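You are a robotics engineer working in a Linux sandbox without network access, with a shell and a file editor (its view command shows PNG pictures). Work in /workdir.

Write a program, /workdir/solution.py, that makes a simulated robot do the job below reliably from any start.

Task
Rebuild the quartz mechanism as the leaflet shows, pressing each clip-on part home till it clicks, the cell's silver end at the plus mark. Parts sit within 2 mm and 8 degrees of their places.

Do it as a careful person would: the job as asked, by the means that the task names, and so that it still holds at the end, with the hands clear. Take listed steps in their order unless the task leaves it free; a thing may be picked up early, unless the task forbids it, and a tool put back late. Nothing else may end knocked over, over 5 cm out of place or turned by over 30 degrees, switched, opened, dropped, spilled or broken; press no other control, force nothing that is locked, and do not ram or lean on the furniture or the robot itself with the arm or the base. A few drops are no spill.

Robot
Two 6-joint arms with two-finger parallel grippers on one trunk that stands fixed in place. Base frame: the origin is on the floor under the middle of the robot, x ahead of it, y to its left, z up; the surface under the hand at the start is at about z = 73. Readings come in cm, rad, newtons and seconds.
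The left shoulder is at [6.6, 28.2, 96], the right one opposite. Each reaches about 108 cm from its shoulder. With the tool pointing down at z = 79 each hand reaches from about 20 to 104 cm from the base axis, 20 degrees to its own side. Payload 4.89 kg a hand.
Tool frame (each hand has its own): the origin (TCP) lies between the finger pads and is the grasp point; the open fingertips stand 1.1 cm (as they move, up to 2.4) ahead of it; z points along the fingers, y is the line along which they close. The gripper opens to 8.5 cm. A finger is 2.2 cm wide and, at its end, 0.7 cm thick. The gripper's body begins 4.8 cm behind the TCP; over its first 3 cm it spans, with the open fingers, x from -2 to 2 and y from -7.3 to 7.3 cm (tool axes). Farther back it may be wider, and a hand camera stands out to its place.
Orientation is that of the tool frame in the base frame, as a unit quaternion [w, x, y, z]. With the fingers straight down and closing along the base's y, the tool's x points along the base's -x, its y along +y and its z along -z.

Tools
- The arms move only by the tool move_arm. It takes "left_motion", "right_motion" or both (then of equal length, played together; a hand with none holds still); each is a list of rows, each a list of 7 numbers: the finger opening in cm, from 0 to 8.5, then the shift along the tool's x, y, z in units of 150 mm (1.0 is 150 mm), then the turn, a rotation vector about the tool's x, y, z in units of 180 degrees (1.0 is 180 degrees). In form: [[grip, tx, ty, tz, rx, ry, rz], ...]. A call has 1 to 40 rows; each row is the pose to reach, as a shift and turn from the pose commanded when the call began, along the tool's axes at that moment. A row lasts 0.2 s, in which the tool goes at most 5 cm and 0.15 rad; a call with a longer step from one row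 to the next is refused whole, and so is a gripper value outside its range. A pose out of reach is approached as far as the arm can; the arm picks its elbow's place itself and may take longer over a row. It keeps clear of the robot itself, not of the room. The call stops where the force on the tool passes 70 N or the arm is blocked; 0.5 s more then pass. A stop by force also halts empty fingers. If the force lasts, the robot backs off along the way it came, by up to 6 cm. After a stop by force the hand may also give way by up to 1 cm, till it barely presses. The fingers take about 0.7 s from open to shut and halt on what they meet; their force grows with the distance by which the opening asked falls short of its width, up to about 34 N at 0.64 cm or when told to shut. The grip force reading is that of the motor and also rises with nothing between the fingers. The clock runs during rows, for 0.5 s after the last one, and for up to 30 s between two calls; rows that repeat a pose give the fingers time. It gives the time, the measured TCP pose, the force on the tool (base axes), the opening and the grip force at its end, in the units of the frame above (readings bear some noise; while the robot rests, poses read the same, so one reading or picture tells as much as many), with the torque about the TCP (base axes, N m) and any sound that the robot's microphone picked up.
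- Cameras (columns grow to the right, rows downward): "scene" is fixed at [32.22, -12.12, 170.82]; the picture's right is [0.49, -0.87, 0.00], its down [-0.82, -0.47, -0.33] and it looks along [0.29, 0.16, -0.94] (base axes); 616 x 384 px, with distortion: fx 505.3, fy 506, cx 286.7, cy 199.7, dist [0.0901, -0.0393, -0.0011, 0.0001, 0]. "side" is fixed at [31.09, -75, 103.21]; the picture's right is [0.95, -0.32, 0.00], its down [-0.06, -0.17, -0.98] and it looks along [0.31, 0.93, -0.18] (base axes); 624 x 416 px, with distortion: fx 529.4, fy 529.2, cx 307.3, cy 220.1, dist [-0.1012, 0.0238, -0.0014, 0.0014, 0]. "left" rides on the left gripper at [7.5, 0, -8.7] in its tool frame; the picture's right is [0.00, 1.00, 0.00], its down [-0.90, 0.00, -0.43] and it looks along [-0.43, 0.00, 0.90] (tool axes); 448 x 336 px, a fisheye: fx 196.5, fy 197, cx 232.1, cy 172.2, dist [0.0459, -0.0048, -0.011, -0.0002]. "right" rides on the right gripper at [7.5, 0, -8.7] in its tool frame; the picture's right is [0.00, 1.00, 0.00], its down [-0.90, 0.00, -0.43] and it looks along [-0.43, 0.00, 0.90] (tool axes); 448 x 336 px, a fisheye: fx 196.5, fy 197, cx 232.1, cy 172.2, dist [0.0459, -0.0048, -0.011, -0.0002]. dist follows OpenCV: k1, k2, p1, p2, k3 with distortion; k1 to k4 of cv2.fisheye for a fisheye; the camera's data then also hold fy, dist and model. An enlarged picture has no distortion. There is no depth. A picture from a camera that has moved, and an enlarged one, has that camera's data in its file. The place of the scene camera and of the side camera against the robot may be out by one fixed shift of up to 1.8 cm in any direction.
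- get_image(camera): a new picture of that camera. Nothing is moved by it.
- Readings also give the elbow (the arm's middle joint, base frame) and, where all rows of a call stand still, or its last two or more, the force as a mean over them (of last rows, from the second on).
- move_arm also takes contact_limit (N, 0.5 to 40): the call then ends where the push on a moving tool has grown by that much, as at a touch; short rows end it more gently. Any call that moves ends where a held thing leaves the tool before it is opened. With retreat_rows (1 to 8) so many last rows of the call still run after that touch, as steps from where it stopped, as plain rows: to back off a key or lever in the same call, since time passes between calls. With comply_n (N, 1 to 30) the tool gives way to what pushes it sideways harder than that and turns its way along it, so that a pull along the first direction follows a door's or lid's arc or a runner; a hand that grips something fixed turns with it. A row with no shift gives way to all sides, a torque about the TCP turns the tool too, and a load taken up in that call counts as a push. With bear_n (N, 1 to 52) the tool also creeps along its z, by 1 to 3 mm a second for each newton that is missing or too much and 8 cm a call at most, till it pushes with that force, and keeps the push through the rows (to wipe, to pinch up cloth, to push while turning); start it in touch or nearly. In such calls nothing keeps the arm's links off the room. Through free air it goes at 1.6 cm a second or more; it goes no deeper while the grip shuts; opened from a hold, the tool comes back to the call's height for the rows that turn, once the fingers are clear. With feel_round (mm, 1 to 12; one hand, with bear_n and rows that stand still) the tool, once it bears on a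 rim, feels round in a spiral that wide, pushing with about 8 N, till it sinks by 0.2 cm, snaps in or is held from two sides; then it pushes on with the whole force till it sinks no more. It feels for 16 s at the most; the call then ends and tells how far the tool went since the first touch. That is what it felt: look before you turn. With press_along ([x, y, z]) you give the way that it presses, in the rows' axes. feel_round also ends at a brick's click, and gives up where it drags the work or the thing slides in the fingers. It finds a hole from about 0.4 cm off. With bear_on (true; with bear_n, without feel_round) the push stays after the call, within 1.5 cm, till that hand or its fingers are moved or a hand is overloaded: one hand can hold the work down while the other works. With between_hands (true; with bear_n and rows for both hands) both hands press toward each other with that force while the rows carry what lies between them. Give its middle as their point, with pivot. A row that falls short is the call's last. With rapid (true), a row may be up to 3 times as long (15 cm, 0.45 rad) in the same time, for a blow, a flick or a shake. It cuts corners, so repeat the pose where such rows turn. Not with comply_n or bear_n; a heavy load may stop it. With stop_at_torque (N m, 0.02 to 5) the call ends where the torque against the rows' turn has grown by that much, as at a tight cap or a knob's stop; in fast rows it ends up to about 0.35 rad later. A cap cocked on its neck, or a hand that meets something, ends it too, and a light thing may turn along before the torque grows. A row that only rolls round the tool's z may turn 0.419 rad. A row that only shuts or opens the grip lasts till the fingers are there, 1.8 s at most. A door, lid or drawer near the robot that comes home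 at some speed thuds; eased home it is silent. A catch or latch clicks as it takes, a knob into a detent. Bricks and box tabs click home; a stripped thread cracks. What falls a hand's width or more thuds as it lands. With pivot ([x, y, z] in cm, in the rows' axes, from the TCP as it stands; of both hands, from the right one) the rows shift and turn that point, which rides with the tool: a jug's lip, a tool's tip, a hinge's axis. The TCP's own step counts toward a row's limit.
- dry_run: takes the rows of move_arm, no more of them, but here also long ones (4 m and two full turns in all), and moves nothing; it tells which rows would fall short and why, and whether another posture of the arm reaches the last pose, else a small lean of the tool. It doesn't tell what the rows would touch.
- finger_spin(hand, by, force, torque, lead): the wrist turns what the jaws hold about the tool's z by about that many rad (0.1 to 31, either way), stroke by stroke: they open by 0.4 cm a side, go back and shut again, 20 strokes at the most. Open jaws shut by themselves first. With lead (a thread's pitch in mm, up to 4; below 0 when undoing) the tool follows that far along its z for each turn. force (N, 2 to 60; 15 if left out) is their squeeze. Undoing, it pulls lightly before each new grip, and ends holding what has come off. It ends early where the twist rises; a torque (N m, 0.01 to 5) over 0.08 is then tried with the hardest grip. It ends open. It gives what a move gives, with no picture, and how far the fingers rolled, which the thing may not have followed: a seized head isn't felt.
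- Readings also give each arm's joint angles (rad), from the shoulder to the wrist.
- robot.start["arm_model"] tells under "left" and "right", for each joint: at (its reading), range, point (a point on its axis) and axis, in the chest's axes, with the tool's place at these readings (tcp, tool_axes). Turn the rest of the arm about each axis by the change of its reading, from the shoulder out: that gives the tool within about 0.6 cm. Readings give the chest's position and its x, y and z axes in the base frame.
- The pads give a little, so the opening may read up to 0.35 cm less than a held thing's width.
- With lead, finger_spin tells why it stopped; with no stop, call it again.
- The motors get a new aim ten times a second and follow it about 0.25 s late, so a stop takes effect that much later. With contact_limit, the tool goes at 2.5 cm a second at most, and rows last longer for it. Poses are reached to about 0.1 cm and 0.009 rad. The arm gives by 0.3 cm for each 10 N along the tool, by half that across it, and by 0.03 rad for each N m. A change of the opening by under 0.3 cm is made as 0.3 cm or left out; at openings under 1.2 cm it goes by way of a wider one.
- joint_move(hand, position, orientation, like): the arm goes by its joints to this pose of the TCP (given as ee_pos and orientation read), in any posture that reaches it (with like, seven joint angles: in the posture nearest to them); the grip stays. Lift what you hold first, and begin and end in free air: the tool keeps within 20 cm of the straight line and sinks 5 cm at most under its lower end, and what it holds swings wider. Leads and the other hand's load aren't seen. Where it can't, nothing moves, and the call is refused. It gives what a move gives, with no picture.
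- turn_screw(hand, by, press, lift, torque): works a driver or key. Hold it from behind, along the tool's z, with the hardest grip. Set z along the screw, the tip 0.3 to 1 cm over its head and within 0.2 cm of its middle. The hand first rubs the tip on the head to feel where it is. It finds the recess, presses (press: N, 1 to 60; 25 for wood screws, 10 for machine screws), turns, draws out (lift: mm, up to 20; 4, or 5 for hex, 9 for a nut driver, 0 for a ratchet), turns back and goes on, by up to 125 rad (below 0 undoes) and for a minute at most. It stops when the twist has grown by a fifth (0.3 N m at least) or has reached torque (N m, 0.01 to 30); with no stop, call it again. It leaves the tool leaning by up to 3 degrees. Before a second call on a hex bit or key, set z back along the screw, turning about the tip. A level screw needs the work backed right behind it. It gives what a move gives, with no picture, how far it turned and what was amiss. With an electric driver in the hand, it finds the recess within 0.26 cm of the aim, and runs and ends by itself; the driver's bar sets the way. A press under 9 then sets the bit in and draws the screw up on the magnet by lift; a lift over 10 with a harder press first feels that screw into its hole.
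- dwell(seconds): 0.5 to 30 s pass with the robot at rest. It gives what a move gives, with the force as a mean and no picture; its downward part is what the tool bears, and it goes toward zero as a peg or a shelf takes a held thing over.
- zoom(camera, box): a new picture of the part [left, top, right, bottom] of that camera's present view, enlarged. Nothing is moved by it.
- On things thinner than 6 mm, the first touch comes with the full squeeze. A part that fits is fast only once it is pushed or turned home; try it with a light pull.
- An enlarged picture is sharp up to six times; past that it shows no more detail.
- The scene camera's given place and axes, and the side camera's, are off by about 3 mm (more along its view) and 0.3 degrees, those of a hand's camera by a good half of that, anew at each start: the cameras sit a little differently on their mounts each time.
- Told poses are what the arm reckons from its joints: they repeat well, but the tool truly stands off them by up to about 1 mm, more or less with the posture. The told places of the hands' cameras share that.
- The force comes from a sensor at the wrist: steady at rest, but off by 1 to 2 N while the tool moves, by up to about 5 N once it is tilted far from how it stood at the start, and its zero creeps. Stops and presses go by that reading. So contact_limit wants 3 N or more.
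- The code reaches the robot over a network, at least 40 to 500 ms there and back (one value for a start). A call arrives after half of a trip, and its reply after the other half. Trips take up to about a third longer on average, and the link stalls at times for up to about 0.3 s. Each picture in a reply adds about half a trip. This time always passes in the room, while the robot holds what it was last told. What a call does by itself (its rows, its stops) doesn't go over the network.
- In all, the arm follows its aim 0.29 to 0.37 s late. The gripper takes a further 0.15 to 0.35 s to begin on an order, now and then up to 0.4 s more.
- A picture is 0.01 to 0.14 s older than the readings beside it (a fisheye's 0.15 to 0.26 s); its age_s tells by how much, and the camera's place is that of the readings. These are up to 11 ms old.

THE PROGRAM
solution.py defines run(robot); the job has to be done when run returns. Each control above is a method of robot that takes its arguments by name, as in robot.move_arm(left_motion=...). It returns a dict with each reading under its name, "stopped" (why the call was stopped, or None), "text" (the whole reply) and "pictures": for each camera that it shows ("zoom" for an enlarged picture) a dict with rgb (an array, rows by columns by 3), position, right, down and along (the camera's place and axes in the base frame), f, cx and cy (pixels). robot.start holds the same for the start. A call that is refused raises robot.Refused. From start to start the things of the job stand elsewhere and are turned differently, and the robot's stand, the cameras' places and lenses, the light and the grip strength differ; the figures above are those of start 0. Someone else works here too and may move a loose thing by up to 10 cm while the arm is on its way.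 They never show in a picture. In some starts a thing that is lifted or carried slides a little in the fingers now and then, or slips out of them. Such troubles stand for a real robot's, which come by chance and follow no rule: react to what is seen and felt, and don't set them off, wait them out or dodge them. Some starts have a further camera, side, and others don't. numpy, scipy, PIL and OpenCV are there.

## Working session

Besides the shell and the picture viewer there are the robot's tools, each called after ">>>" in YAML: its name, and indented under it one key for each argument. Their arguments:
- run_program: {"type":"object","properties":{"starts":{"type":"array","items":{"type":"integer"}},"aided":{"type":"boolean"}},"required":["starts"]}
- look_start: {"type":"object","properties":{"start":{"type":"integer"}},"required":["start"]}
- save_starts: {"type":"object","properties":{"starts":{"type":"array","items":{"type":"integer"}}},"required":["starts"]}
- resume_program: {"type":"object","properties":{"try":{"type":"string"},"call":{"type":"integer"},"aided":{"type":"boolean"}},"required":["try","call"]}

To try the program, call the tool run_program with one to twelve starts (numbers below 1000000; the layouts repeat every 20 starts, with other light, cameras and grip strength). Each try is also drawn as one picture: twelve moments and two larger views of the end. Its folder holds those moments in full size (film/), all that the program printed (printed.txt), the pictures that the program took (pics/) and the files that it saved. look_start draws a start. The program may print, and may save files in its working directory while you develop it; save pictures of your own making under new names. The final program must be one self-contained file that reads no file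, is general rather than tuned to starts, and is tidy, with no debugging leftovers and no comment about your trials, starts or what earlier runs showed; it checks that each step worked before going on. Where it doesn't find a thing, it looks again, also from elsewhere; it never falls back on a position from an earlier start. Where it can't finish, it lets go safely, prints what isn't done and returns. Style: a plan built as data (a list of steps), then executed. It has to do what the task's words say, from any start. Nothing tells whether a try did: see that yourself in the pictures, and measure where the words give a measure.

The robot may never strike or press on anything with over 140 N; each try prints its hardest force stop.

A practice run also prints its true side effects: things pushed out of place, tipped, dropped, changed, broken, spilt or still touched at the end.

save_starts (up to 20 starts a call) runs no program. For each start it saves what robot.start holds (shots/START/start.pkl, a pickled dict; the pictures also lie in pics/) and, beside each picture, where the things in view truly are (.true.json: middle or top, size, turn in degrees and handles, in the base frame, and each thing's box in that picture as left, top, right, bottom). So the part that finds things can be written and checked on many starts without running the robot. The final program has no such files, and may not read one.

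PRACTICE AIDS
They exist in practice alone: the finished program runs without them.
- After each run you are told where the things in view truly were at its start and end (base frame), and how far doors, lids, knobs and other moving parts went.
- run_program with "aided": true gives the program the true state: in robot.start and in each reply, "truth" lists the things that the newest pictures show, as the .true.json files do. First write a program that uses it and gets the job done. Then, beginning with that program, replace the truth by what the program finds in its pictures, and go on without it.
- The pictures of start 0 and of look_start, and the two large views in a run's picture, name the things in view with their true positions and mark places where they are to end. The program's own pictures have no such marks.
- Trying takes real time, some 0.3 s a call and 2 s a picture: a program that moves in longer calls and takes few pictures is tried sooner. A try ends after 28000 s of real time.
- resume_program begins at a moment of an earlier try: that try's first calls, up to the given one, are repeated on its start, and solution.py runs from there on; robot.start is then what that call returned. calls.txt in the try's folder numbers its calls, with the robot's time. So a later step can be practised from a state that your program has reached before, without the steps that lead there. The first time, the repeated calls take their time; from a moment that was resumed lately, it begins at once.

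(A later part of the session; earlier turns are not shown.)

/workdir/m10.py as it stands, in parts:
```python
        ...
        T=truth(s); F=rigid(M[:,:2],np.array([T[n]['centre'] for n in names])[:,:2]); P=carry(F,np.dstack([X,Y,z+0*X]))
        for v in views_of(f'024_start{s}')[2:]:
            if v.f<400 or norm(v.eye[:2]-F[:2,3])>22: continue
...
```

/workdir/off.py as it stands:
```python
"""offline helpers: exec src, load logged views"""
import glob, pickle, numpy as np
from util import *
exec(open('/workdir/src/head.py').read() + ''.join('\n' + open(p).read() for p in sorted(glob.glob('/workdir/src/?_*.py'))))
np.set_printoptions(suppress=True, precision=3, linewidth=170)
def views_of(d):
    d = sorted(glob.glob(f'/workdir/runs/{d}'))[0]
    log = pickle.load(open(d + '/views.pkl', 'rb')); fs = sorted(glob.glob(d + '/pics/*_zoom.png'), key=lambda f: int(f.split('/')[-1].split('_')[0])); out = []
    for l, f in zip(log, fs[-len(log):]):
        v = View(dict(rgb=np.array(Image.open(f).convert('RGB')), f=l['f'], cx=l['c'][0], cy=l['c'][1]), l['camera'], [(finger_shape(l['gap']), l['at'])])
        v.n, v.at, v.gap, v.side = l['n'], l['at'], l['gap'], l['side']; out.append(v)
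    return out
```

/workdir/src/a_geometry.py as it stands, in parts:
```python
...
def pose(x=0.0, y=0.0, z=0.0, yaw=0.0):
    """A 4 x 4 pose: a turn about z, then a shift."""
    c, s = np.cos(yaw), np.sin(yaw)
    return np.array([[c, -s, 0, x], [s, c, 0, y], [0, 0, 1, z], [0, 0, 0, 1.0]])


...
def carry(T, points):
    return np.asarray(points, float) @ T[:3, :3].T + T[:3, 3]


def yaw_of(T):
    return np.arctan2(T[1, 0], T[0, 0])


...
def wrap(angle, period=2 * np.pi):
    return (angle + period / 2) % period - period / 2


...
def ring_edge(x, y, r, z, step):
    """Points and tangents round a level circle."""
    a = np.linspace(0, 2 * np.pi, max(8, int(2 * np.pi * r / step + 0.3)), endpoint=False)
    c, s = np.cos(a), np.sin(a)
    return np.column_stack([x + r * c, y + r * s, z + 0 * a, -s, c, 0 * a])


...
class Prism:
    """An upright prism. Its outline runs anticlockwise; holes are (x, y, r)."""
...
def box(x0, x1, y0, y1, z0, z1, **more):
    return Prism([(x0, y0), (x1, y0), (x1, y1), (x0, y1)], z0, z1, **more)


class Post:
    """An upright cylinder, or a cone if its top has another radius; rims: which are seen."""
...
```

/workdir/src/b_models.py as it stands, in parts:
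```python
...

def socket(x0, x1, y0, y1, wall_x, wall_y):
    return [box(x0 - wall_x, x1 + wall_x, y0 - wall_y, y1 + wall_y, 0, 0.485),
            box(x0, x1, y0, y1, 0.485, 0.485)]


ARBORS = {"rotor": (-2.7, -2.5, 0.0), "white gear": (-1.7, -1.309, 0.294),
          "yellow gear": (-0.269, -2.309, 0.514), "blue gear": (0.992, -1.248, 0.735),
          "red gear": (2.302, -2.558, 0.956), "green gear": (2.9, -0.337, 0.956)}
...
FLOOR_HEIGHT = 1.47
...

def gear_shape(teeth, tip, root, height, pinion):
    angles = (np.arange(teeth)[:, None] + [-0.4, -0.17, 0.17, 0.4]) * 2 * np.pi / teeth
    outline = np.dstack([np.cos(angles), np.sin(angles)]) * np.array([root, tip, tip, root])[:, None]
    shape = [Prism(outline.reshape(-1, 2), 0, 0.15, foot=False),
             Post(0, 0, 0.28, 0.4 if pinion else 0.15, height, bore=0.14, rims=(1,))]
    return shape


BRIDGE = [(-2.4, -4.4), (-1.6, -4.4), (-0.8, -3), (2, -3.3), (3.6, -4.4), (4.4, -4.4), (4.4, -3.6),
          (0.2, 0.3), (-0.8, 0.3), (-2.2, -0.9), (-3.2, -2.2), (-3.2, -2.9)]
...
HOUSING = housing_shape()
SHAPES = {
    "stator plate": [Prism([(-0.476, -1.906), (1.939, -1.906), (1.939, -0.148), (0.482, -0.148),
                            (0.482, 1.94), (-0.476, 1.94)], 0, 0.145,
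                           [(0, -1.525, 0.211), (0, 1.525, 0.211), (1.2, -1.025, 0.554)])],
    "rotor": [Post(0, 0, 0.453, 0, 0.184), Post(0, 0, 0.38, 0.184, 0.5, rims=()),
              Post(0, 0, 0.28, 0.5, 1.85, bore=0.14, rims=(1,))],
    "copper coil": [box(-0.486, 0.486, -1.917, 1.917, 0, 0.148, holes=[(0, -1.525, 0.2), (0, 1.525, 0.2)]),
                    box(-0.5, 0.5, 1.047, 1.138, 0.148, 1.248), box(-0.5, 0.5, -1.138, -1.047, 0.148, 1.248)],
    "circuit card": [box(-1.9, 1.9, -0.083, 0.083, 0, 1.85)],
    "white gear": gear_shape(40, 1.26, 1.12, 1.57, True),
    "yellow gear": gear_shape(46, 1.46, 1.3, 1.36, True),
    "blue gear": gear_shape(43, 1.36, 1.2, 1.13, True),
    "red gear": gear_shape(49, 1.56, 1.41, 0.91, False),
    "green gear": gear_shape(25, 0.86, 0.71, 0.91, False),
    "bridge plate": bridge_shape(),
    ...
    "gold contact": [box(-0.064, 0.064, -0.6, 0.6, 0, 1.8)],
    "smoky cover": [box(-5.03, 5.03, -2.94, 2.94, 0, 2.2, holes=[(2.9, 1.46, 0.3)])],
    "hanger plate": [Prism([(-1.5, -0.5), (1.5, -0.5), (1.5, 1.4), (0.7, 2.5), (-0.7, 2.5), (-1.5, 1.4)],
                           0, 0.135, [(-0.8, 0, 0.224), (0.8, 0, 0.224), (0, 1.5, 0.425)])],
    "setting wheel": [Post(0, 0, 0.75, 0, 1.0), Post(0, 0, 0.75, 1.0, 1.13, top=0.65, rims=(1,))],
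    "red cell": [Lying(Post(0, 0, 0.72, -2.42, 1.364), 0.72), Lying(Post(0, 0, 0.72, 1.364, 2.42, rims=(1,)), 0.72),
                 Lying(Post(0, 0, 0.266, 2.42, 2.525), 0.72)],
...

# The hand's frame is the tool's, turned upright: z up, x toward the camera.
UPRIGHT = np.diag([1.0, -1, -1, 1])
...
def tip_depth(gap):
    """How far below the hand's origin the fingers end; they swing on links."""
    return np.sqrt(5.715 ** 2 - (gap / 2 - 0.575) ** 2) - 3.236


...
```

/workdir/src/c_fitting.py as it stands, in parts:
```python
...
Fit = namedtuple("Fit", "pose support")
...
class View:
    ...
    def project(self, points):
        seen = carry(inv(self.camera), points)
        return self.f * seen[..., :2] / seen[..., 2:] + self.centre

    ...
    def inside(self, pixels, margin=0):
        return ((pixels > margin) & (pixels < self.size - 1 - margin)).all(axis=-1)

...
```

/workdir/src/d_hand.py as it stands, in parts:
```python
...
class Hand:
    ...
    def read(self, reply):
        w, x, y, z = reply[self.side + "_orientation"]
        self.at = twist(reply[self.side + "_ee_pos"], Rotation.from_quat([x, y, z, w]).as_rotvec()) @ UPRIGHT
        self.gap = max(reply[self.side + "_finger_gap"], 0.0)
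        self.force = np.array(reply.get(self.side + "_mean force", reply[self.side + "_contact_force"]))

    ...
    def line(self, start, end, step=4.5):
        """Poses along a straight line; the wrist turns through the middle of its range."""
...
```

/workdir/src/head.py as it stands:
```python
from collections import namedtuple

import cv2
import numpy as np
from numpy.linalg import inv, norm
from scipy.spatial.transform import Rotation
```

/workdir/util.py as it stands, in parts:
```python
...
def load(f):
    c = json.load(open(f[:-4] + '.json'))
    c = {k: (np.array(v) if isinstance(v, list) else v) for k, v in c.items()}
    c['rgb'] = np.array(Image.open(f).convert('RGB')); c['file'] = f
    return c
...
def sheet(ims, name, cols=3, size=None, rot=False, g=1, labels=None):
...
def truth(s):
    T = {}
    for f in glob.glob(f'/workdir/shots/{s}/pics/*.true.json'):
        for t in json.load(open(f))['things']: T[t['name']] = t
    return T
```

View /workdir/v/a.png

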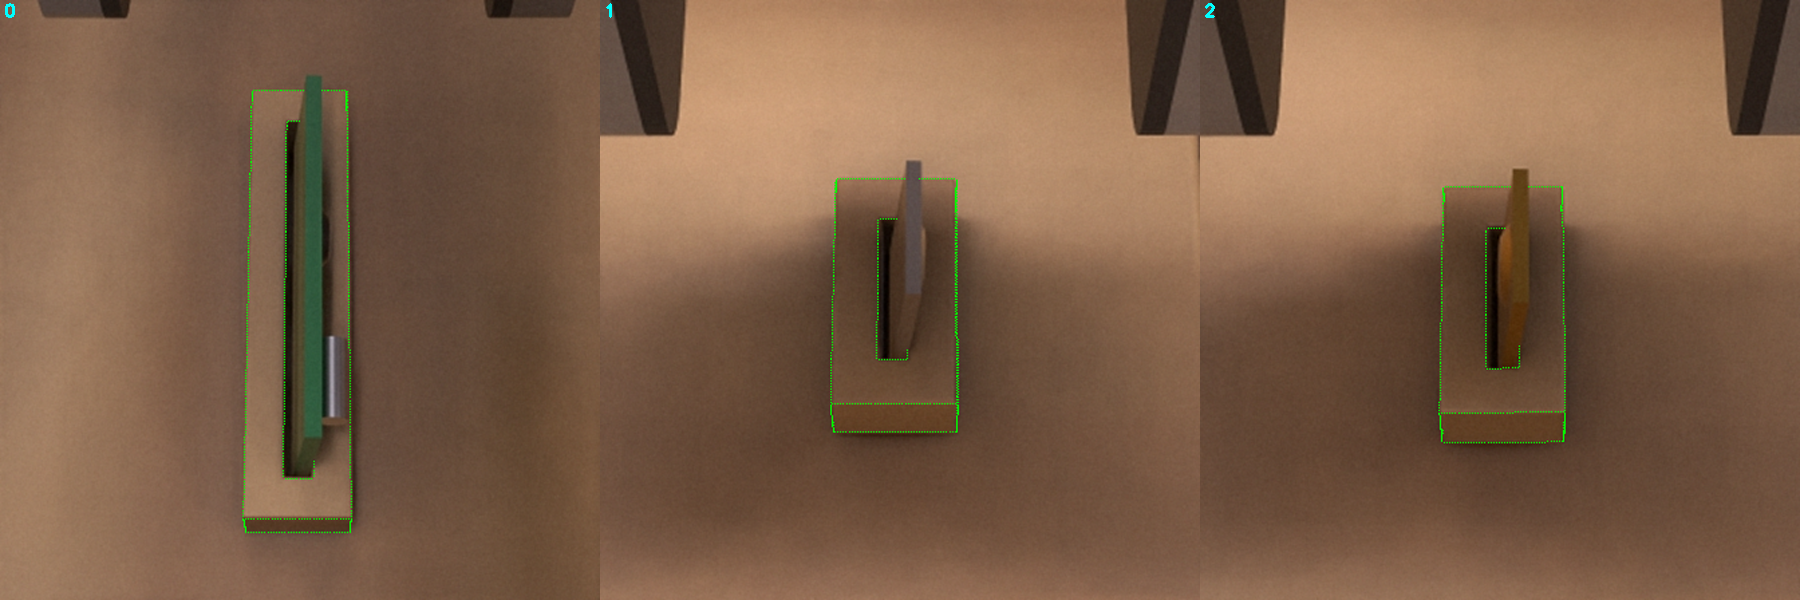

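```bash
cd /workdir; python3 - <<'E'
s=open('src/b_models.py').read()
a=s.index('def socket'); b=s.index('ARBORS =')
s=s[:a]+'''def socket(x0, x1, y0, y1, wall_x, wall_y, z0=0.0, z1=0.485):
    return [box(x0 - wall_x, x1 + wall_x, y0 - wall_y, y1 + wall_y, z0, z1), box(x0, x1, y0, y1, z1, z1)]


'''+s[b:]
a=s.index('def gear_shape'); b=s.index('BRIDGE =')
s=s[:a]+'''def gear_shape(teeth, tip, height):
    angles = (np.arange(teeth)[:, None] + [-0.44, -0.17, 0.17, 0.44]) * 2 * np.pi / teeth
    outline = np.dstack([np.cos(angles), np.sin(angles)]) * (tip - np.array([[0.11], [0], [0], [0.11]]))
    return [Prism(outline.reshape(-1, 2), 0, 0.135, foot=False),
            Post(0, 0, 0.28, 0.4 if height > 1 else 0.15, height, bore=0.14, rims=(1,))]


'''+s[b:]
s=s.replace("gear_shape(40, 1.26, 1.12, 1.57, True)","gear_shape(40, 1.26, 1.57)").replace("gear_shape(46, 1.46, 1.3, 1.36, True)","gear_shape(46, 1.465, 1.36)").replace("gear_shape(43, 1.36, 1.2, 1.13, True)","gear_shape(43, 1.36, 1.14)").replace("gear_shape(49, 1.56, 1.41, 0.91, False)","gear_shape(49, 1.56, 0.91)").replace("gear_shape(25, 0.86, 0.71, 0.91, False)","gear_shape(26, 0.86, 0.92)")
s=s.replace("box(-5.03, 5.03, -2.94, 2.94, 0, 2.2, holes=[(2.9, 1.46, 0.3)])","box(-5.03, 5.03, -2.925, 2.925, 0, 2.05, holes=[(2.89, 1.46, 0.3)])")
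s=s.replace("[Post(0, 0, 0.75, 0, 1.0), Post(0, 0, 0.75, 1.0, 1.13, top=0.65, rims=(1,))]","[Post(0, 0, 0.75, 0, 1.03), Post(0, 0, 0.75, 1.03, 1.13, top=0.65, rims=(1,))]")
s=s.replace('''# The hand's frame is''','''# The boards hold these parts ready, on pegs or leaning in slots. Their frames lie on the table.
BOARDS = {
    "parts board": {"stator plate": (1.54, 5.47, 1.86), "copper coil": (-7.86, -0.94, 1.86),
                    "bridge plate": (-6.05, 5.01, 1.86), "hanger plate": (7.34, 4.15, 1.86),
                    "circuit card": (-2.71, -0.97, 1.0), "gold contact": (2.92, -1.0, 1.0),
                    "silver contact": (7.16, -1.0, 1.0)},
    "gear board": {"blue gear": (-5.5, 2.84, 1.86), "red gear": (5.5, 2.84, 1.86),
                   "green gear": (0.0, -2.75, 1.86)},
}
SLOTS = {"circuit card": socket(-1.99, 1.99, -0.15, 0.15, 0.39, 0.38, 0, 0.65),
         "gold contact": socket(-0.135, 0.135, -0.665, 0.665, 0.395, 0.4, 0, 0.65),
         "silver contact": socket(-0.135, 0.135, -0.665, 0.665, 0.395, 0.4, 0, 0.65)}
JIG = [box(-7.2, 7.2, -5.35, 5.35, -FLOOR_HEIGHT, -0.9), box(-5.6, 5.6, -5.35, 5.35, -FLOOR_HEIGHT, 0)]
SHAPES.update({
    "housing": HOUSING + JIG,
    "leaflet": [box(-21, 21, 0.58 * z, 0.58 * z + 1, z - 1, z) for z in np.arange(1, 28, 1.5)],
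    "parts board": [box(-9.9, 9.9, -8.53, 8.53, 0, 1)]
    + [Post(x, y, 0.2, 1, 2.2) for x in (-6.35, -2.75) for y in (-5.0, -6.9)]
    + [box(x - 1, x + 1, y - 1, y + 1, 1, 2.6) for x, y, _ in BOARDS["parts board"].values()],
    "gear board": [box(-8.1, 8.1, -5.48, 5.48, 0, 1)]
    + [Post(x, y, 0.28, 1, 2.7) for x in (-5.5, 0, 5.5) for y in (2.84, -2.75)],
})

# The hand's frame is''')
open('src/b_models.py','w').write(s)
E
cat > src/f_finding.py <<'E'
# ---------------------------------------------------------------- finding things on the table

TABLE = 73.0
CELLS, CORNER, PLAN_SIZE = 6.0, np.array([24.0, -42.0]), (456, 564)
LAYERS = (0.15, 1.1, 2.1)

# Brightness, redness and blueness, as logarithms relative to the table's wood.
TINTS = {"wood": (0, 0, 0), "smoke": (-0.35, 0.05, 0), "white": (0.4, -0.2, 0.28), "dark": (-0.65, -0.18, 0.26),
         "yellow": (0.2, -0.09, -0.34), "blue": (0.1, -0.43, 0.56), "green": (-0.1, -0.55, -0.06),
         "red": (-0.1, 0.5, 0.25), "copper": (-0.45, 0.42, -0.38)}
TINT_SPREAD = np.array([0.13, 0.06, 0.06], np.float32)


def disc(r):
    return ring_edge(0, 0, r, 0, r / 3)[:, :2]


def oblong(x0, x1, y0, y1):
    return box(x0, x1, y0, y1, 0, 0).outline


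# How things look from above: patches of tint, how high they lie over the thing's foot, and the
# turns to try, in degrees.
Mark = namedtuple("Mark", "patches height turns")
ANY_TURN, FACING = range(0, 360, 10), range(-130, -49, 2)
MARKS = {
    "housing": Mark([("dark", oblong(-5, 5, -4.75, 4.8)), ("white", oblong(-7.2, -5.3, -5.3, 5.3)),
                     ("white", oblong(5.3, 7.2, -5.3, 5.3))], 0, FACING),
    "leaflet": Mark([("white", oblong(-21, 21, 0, 0.8)), ("wood", oblong(-21, 21, -2, -0.3)),
                     ("wood", oblong(-24, -21.3, 0, 1)), ("wood", oblong(21.3, 24, 0, 1))], 0.15, FACING),
    "stator plate": Mark([("white", SHAPES["stator plate"][0].outline)], 0.15, ANY_TURN),
    "copper coil": Mark([("copper", oblong(-0.45, 0.45, -1.05, 1.05))], 0.6, ANY_TURN[:18]),
    "bridge plate": Mark([("dark", SHAPES["bridge plate"][0].outline)], 0.25, ANY_TURN),
    "hanger plate": Mark([("white", SHAPES["hanger plate"][0].outline)], 0.15, ANY_TURN),
    "blue gear": Mark([("blue", disc(1.3))], 0.15, [0]),
    "red gear": Mark([("red", disc(1.5))], 0.15, [0]),
    "green gear": Mark([("green", disc(0.8))], 0.15, [0]),
    "red cell": Mark([("red", oblong(-2.42, 1.36, -0.7, 0.7)), ("white", oblong(1.4, 2.45, -0.6, 0.6))],
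                     1.0, ANY_TURN),
    "yellow gear": Mark([("yellow", disc(1.4))], 0.15, [0]),
    "white gear": Mark([("white", disc(1.2))], 0.15, [0]),
    "setting wheel": Mark([("dark", disc(0.78))], 1.0, [0]),
    "rotor": Mark([("dark", disc(0.38))], 1.0, [0]),
    "smoky cover": Mark([("smoke", oblong(-5.03, 5.03, -2.94, 2.94))], 1.5, range(0, 180, 6)),
}


def board_mark(board, names):
    """A board looks like the parts that are still on it."""
    patches = [(tint, outline + at[:2]) for name, at in BOARDS[board].items() if name in names and name in MARKS
               for tint, outline in MARKS[name].patches]
    return Mark(patches, 2.1, FACING)


def tint_shares(view):
    """How much each pixel looks like each tint; None if the view shows too little of the table."""
    r, g, b = np.log(view.smooth + 4).transpose(2, 0, 1)
    colour = np.dstack([(r + g + b) / 3, r - g, b - g])
    wood = (np.abs(colour[..., 1] - 0.24) < 0.15) & (np.abs(colour[..., 2] + 0.28) < 0.18)
    if wood.mean() < 0.1:
        return None
    wood &= colour[..., 0] > np.percentile(colour[wood, 0], 90) - 0.5
    colour -= np.median(colour[wood], axis=0)
    light, weight = (cv2.blur(np.float32(m), (201, 201)) for m in (colour[..., 0] * wood, wood))
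    colour[..., 0] -= light / (weight + 0.05)
    misfit = (((colour[:, :, None] - np.float32(list(TINTS.values()))) / TINT_SPREAD) ** 2).sum(axis=3)
    shares = np.exp((misfit.min(axis=2, keepdims=True) - misfit) / 2)
    return shares / shares.sum(axis=2, keepdims=True)


def stencil(outlines, size, origin):
    """The share of each cell of a plan that these outlines cover."""
    image = np.zeros(size, np.uint8)
    for outline in outlines:
        corners = np.round((outline * CELLS + origin)[:, ::-1] * 16).astype(np.int32)
        cv2.fillPoly(image, [corners], 255, cv2.LINE_8, 4)
    return np.float32(image / 255)


class TablePlan:
    """The tints of the table as seen from above, at several heights; all views agree at the true one."""

    def __init__(self, views):
        cells = np.dstack(np.meshgrid(*map(np.arange, PLAN_SIZE), indexing="ij")) / CELLS + CORNER
        seen = [(view, shares) for view in views if (shares := tint_shares(view)) is not None]
        self.layers = []
        for height in LAYERS:
            points = np.dstack([cells, np.full(PLAN_SIZE, TABLE + height)])
            total = np.zeros((*PLAN_SIZE, len(TINTS)), np.float32)
            for view, shares in seen:
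                pixels = view.project(points)
                clear = view.inside(pixels) & (pixels[..., 1] < view.finger_row)
                column, row = np.round(pixels[clear]).astype(int).T
                total[clear] += view.f * shares[row, column]
            total /= total.sum(axis=2, keepdims=True) + 1e-6
            self.layers.append(dict(zip(TINTS, total.transpose(2, 0, 1).copy())))

    def find(self, mark):
        """The pose at which the mark fits best, with a score from 0 to 1."""
        half = int(max(norm(outline, axis=1).max() for _, outline in mark.patches) * CELLS) + 8
        tints = {tint for tint, _ in mark.patches}
        best = Fit(np.eye(4), 0.0)
        for turn in np.radians(mark.turns):
            masks = [stencil([outline @ pose(yaw=turn)[:2, :2].T], (2 * half + 1,) * 2, half)
                     for _, outline in mark.patches]
            near, far = (cv2.dilate(sum(masks), cv2.getStructuringElement(cv2.MORPH_ELLIPSE, (k, k))) > 0
                         for k in (3, 11))
            around = np.float32(far & ~near)
            for height, layer in zip(LAYERS, self.layers):
                if height < mark.height - 0.5:
                    continue
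                def mean(image, mask):
                    return cv2.filter2D(image, -1, mask / mask.sum(), borderType=cv2.BORDER_CONSTANT).clip(0, 1)
                score = np.mean([np.sqrt(mean(layer[tint], mask))
                                 for (tint, _), mask in zip(mark.patches, masks)], axis=0) ** 2
                if "wood" not in tints:
                    score *= mean(layer["wood"] + layer["smoke"] * ("smoke" not in tints), around)
                cell = np.unravel_index(score.argmax(), PLAN_SIZE)
                if score[cell] > best.support:
                    x, y = np.array(cell) / CELLS + CORNER
                    best = Fit(pose(x, y, TABLE + max(round(height - mark.height), 0), turn), float(score[cell]))
        return best

    def erase(self, outlines, T):
        """Makes what has been accounted for look like bare wood."""
        placed = [outline @ T[:2, :2].T + T[:2, 3] for outline in outlines]
        gone = cv2.dilate(stencil(placed, PLAN_SIZE, -CORNER * CELLS), np.ones((7, 7))) > 0
        for layer in self.layers:
            for tint, image in layer.items():
                image[gone] = tint == "wood"
E
cat > m14.py <<'E'
from off import *
import sys,time
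def survey(V):
    for v in V: v.finger_row=v.project(carry(v.at,(1.2,0,-tip_depth(v.gap)-.1)))[1]
    plan=TablePlan(V); out={}
    for n in ['housing','leaflet','parts board','gear board','red cell','yellow gear','white gear','setting wheel','rotor','smoky cover']:
        m=board_mark(n,BOARDS[n]) if n in BOARDS else MARKS[n]
        f=out[n]=plan.find(m)
        ol=[o for t,o in m.patches if t!='wood']+([oblong(-1.4,1.4,4,5.9),oblong(-7.2,7.2,-5.35,5.35)] if n=='housing' else [])+([SLOTS[k][0].outline+BOARDS[n][k][:2] for k in SLOTS] if n=='parts board' else [])
        plan.erase(ol,f.pose)
        out[n+'2']=plan.find(m).support if n not in ('housing','leaflet','parts board','gear board') else 0
    return out
for s in map(int,sys.argv[1:]):
    t0=time.time(); V=views_of(f'024_start{s}')[2:]; out=survey([v for i,v in enumerate(V) if i%5<4]); T=truth(s); line=[]
    for n,f in out.items():
        if n.endswith('2'): continue
        ref={'parts board':('copper coil',),'gear board':('blue gear',)}.get(n)
        P=f.pose@pose(*BOARDS[n][ref[0]]) if ref else f.pose; t=T.get(ref[0] if ref else n)
        e=f' e{norm(P[:2,3]-t["centre"][:2]):.1f} z{P[2,3]-t["foot_top_z"][0]:.0f}'+(f' a{np.degrees(wrap(yaw_of(P)-np.radians(t["yaw"]),np.pi if "cover" in n else 2*np.pi)):.0f}' if n in('parts board','gear board','red cell','smoky cover') else '') if t else f' {P[:2,3].round(1)} {np.degrees(yaw_of(P)):.0f}'
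        line.append(f'{n[:4]} {f.support:.2f}'+(f'/{out[n+"2"]:.2f}' if out[n+'2'] else '')+e)
    print(s,f'{time.time()-t0:.0f}s',' | '.join(line))
E
(python3 m14.py 0 1 2 3 4 & python3 m14.py 5 6 7 8 9; wait)
```

```text
0 23s hous 0.61 [64.   7.7] -90 | leaf 0.94 [76.5 10.2] -86 | part 0.76 e0.2 z-0 a1 | gear 0.89 e0.0 z-0 a0 | red  0.68/0.22 e0.0 z0 a-4 | yell 0.86/0.12 e0.2 z0 | whit 0.82/0.48 e0.2 z0 | sett 0.80/0.79 e77.3 z1 | roto 0.83/0.82 e31.8 z1 | smok 0.62/0.70 e36.7 z1 a9
1 20s hous 0.69 [54.   2.8] -90 | leaf 0.88 [69.3  1.5] -102 | part 0.77 e0.3 z-0 a-1 | gear 0.85 e0.1 z-0 a0 | red  0.67/0.23 e0.2 z0 a1 | yell 0.92/0.09 e0.1 z0 | whit 0.92/0.50 e0.1 z0 | sett 0.78/0.52 e0.3 z0 | roto 0.61/0.59 e45.1 z1 | smok 0.76/0.44 e0.2 z0 a1
2 19s hous 0.68 [54.   2.7] -90 | leaf 0.84 [69.8  4.8] -100 | part 0.76 e0.2 z-0 a1 | gear 0.90 e0.3 z-0 a-1 | red  0.73/0.24 e0.1 z0 a4 | yell 0.95/0.10 e0.2 z0 | whit 0.98/0.54 e0.2 z0 | sett 0.75/0.53 e0.1 z0 | roto 0.67/0.67 e0.3 z0 | smok 0.76/0.41 e0.2 z0 a0
3 19s hous 0.62 [64.   2.7] -90 | leaf 0.92 [81.8  5.2] -84 | part 0.77 e0.1 z-0 a1 | gear 0.90 e0.1 z-0 a0 | red  0.79/0.21 e0.5 z0 a-1 | yell 0.88/0.08 e0.2 z0 | whit 0.92/0.51 e0.2 z0 | sett 0.82/0.76 e35.6 z1 | roto 0.78/0.72 e0.1 z0 | smok 0.67/0.66 e49.8 z0 a-87
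4 19s hous 0.64 [53.8  7.7] -90 | leaf 0.92 [73.5 10.7] -80 | part 0.77 e0.1 z-0 a-1 | gear 0.91 e0.1 z-0 a-1 | red  0.82/0.25 e0.3 z0 a5 | yell 0.90/0.11 e0.0 z0 | whit 0.98/0.50 e0.1 z0 | sett 0.70/0.53 e0.1 z0 | roto 0.63/0.62 e45.0 z1 | smok 0.70/0.41 e0.1 z0 a0
5 23s hous 0.66 [74.   7.7] -90 | leaf 0.86 [85.5  6. ] -90 | part 0.79 e0.1 z-0 a1 | gear 0.82 e0.1 z-0 a0 | red  0.64/0.33 e0.2 z0 a-1 | yell 0.70/0.01 e0.2 z-1 | whit 0.92/0.51 e0.1 z0 | sett 0.74/0.65 e0.2 z0 | roto 0.87/0.67 e0.2 z0 | smok 0.67/0.48 e0.1 z0 a1
6 20s hous 0.64 [63.7  7.7] -90 | leaf 0.92 [79.  -2.2] -88 | part 0.77 e0.2 z-0 a-1 | gear 0.86 e0.2 z-0 a-1 | red  0.62/0.21 e0.1 z0 a-4 | yell 0.86/0.10 e0.3 z0 | whit 0.91/0.52 e0.1 z0 | sett 0.77/0.67 e0.2 z0 | roto 0.68/0.65 e14.2 z0 | smok 0.68/0.55 e0.2 z1 a-1
7 19s hous 0.65 [74.2  2.8] -90 | leaf 0.77 [88.7 -1.2] -96 | part 0.82 e0.2 z-0 a0 | gear 0.90 e0.1 z-0 a0 | red  0.65/0.24 e0.1 z0 a6 | yell 0.98/0.10 e0.0 z0 | whit 0.97/0.47 e0.1 z0 | sett 0.83/0.77 e0.3 z0 | roto 0.68/0.64 e54.6 z1 | smok 0.63/0.54 e0.1 z0 a-5
8 19s hous 0.65 [63.8  7.7] -90 | leaf 0.90 [77.8 18.5] -92 | part 0.74 e0.2 z-0 a1 | gear 0.88 e0.2 z-0 a0 | red  0.77/0.22 e0.3 z0 a-6 | yell 0.94/0.11 e0.2 z0 | whit 0.96/0.43 e0.1 z0 | sett 0.78/0.63 e0.4 z0 | roto 0.66/0.71 e48.7 z1 | smok 0.64/0.55 e0.1 z0 a0
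9 19s hous 0.70 [54.  12.5] -90 | leaf 0.89 [73.  19.3] -100 | part 0.78 e0.0 z-0 a0 | gear 0.89 e0.2 z-0 a-1 | red  0.77/0.22 e0.3 z0 a3 | yell 0.95/0.09 e0.2 z0 | whit 0.97/0.46 e0.1 z0 | sett 0.77/0.52 e0.1 z0 | roto 0.61/0.59 e48.7 z1 | smok 0.73/0.40 e0.3 z0 a-2
```

```bash
cd /workdir; cat > m15.py <<'E'
from off import *
import sys
PAL=np.array([(200,160,110),(110,70,40),(255,255,255),(0,0,0),(255,255,0),(0,0,255),(0,200,0),(255,0,0),(255,120,0)])
ims=[]
for s in map(int,sys.argv[1:]):
    V=[v for i,v in enumerate(views_of(f'024_start{s}')[2:]) if i%5<4]
    for v in V: v.finger_row=v.project(carry(v.at,(1.2,0,-tip_depth(v.gap)-.1)))[1]
    plan=TablePlan(V); ims.append((np.dstack(list(plan.layers[1].values()))@PAL)[::-1,::-1])
sheet(ims,'a',3,labels=sys.argv[1:])
E
python3 m15.py 0 3 6 7 8 9
```

```text
(no output)
```

View /workdir/v/a.png

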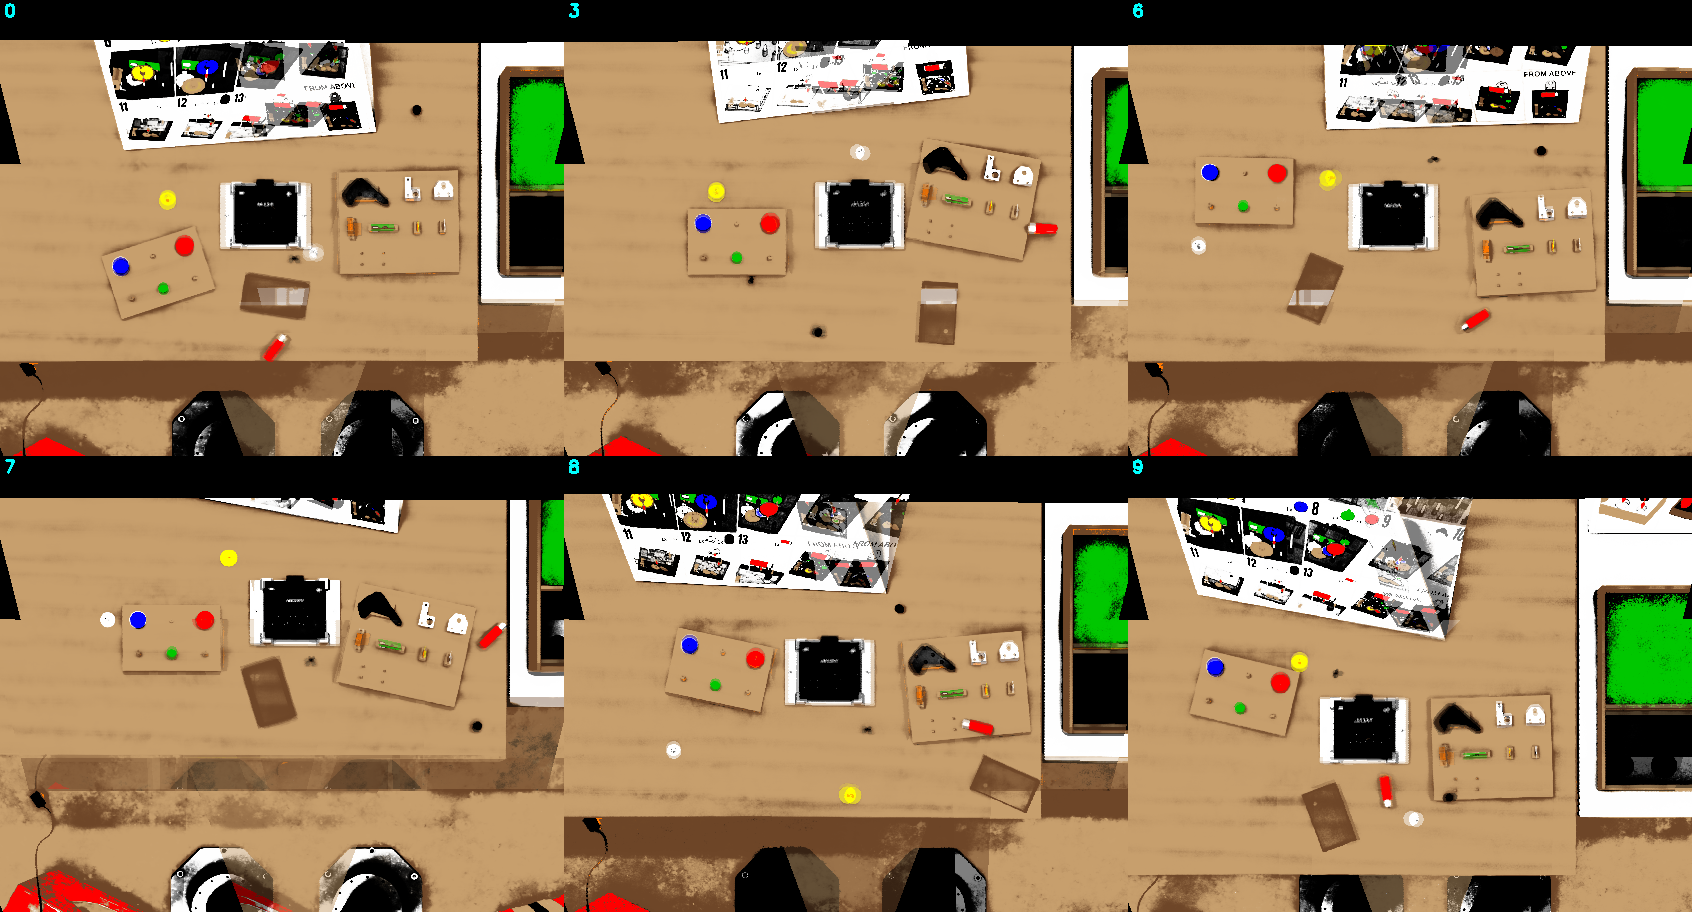

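```bash
cd /workdir; grep -h " g0.00 " runs/01[4569]_start0/log.txt | grep " n2 " | awk '{for(i=1;i<=NF;i++) if($i=="gap") printf "%s ", $(i+1)}'; echo; grep -h "left the tool" runs/0*/log.txt | head -3 | cut -c1-300; python3 - <<'E'
import pickle
st=pickle.load(open('/workdir/shots/0/start.pkl','rb')); print([k for k in st])
E
```

```text
0.99 0.99 0.51 0.51 0.99 0.99 0.0 0.0 0.0 0.17 0.17 0.0 0.0 0.0 0.54 0.17 0.17 0.0 0.0 0.0 0.51 0.54 0.51 0.51 0.51 0.0 7.62 7.62 0.0 0.0 0.0 0.17 0.17 0.0 0.0 0.0 0.17 0.17 0.0 0.0 0.0 5.88 5.88 0.0 0.0 0.0 0.14 0.14 0.17 0.14 5.88 5.88 0.0 0.0 2.99 2.99 0.0 0.0 0.0 1.5 
 c254 t498 r n5 g0.00  -> [68.22, -9.01, 79.73] gap 0.0 gf 27.3 F [0.3, -0.2, 0.0] stopped in row 3 (right hand): the held thing left the tool
 c416 t798 r n5 g0.00  -> [67.8, -21.8, 79.62] gap 0.0 gf 25.7 F [-0.1, 0.8, 0.1] stopped in row 3 (right hand): the held thing left the tool
 c339 t660 r n2 g0.00  -> [62.17, -17.52, 78.15] gap 0.0 gf 27.5 F [0.38, 0.26, 1.24] stopped in row 2 (right hand): the held thing left the tool
['stopped', 'text', 'clock', 'left_ee_pos', 'left_orientation', 'left_contact_force', 'left_moment', 'left_finger_gap', 'left_gripper_force', 'left_joint angles', 'left_elbow', 'right_ee_pos', 'right_orientation', 'right_contact_force', 'right_moment', 'right_finger_gap', 'right_gripper_force', 'right_joint angles', 'right_elbow', 'chest position', 'chest axes', 'pictures', 'arm_model']
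```

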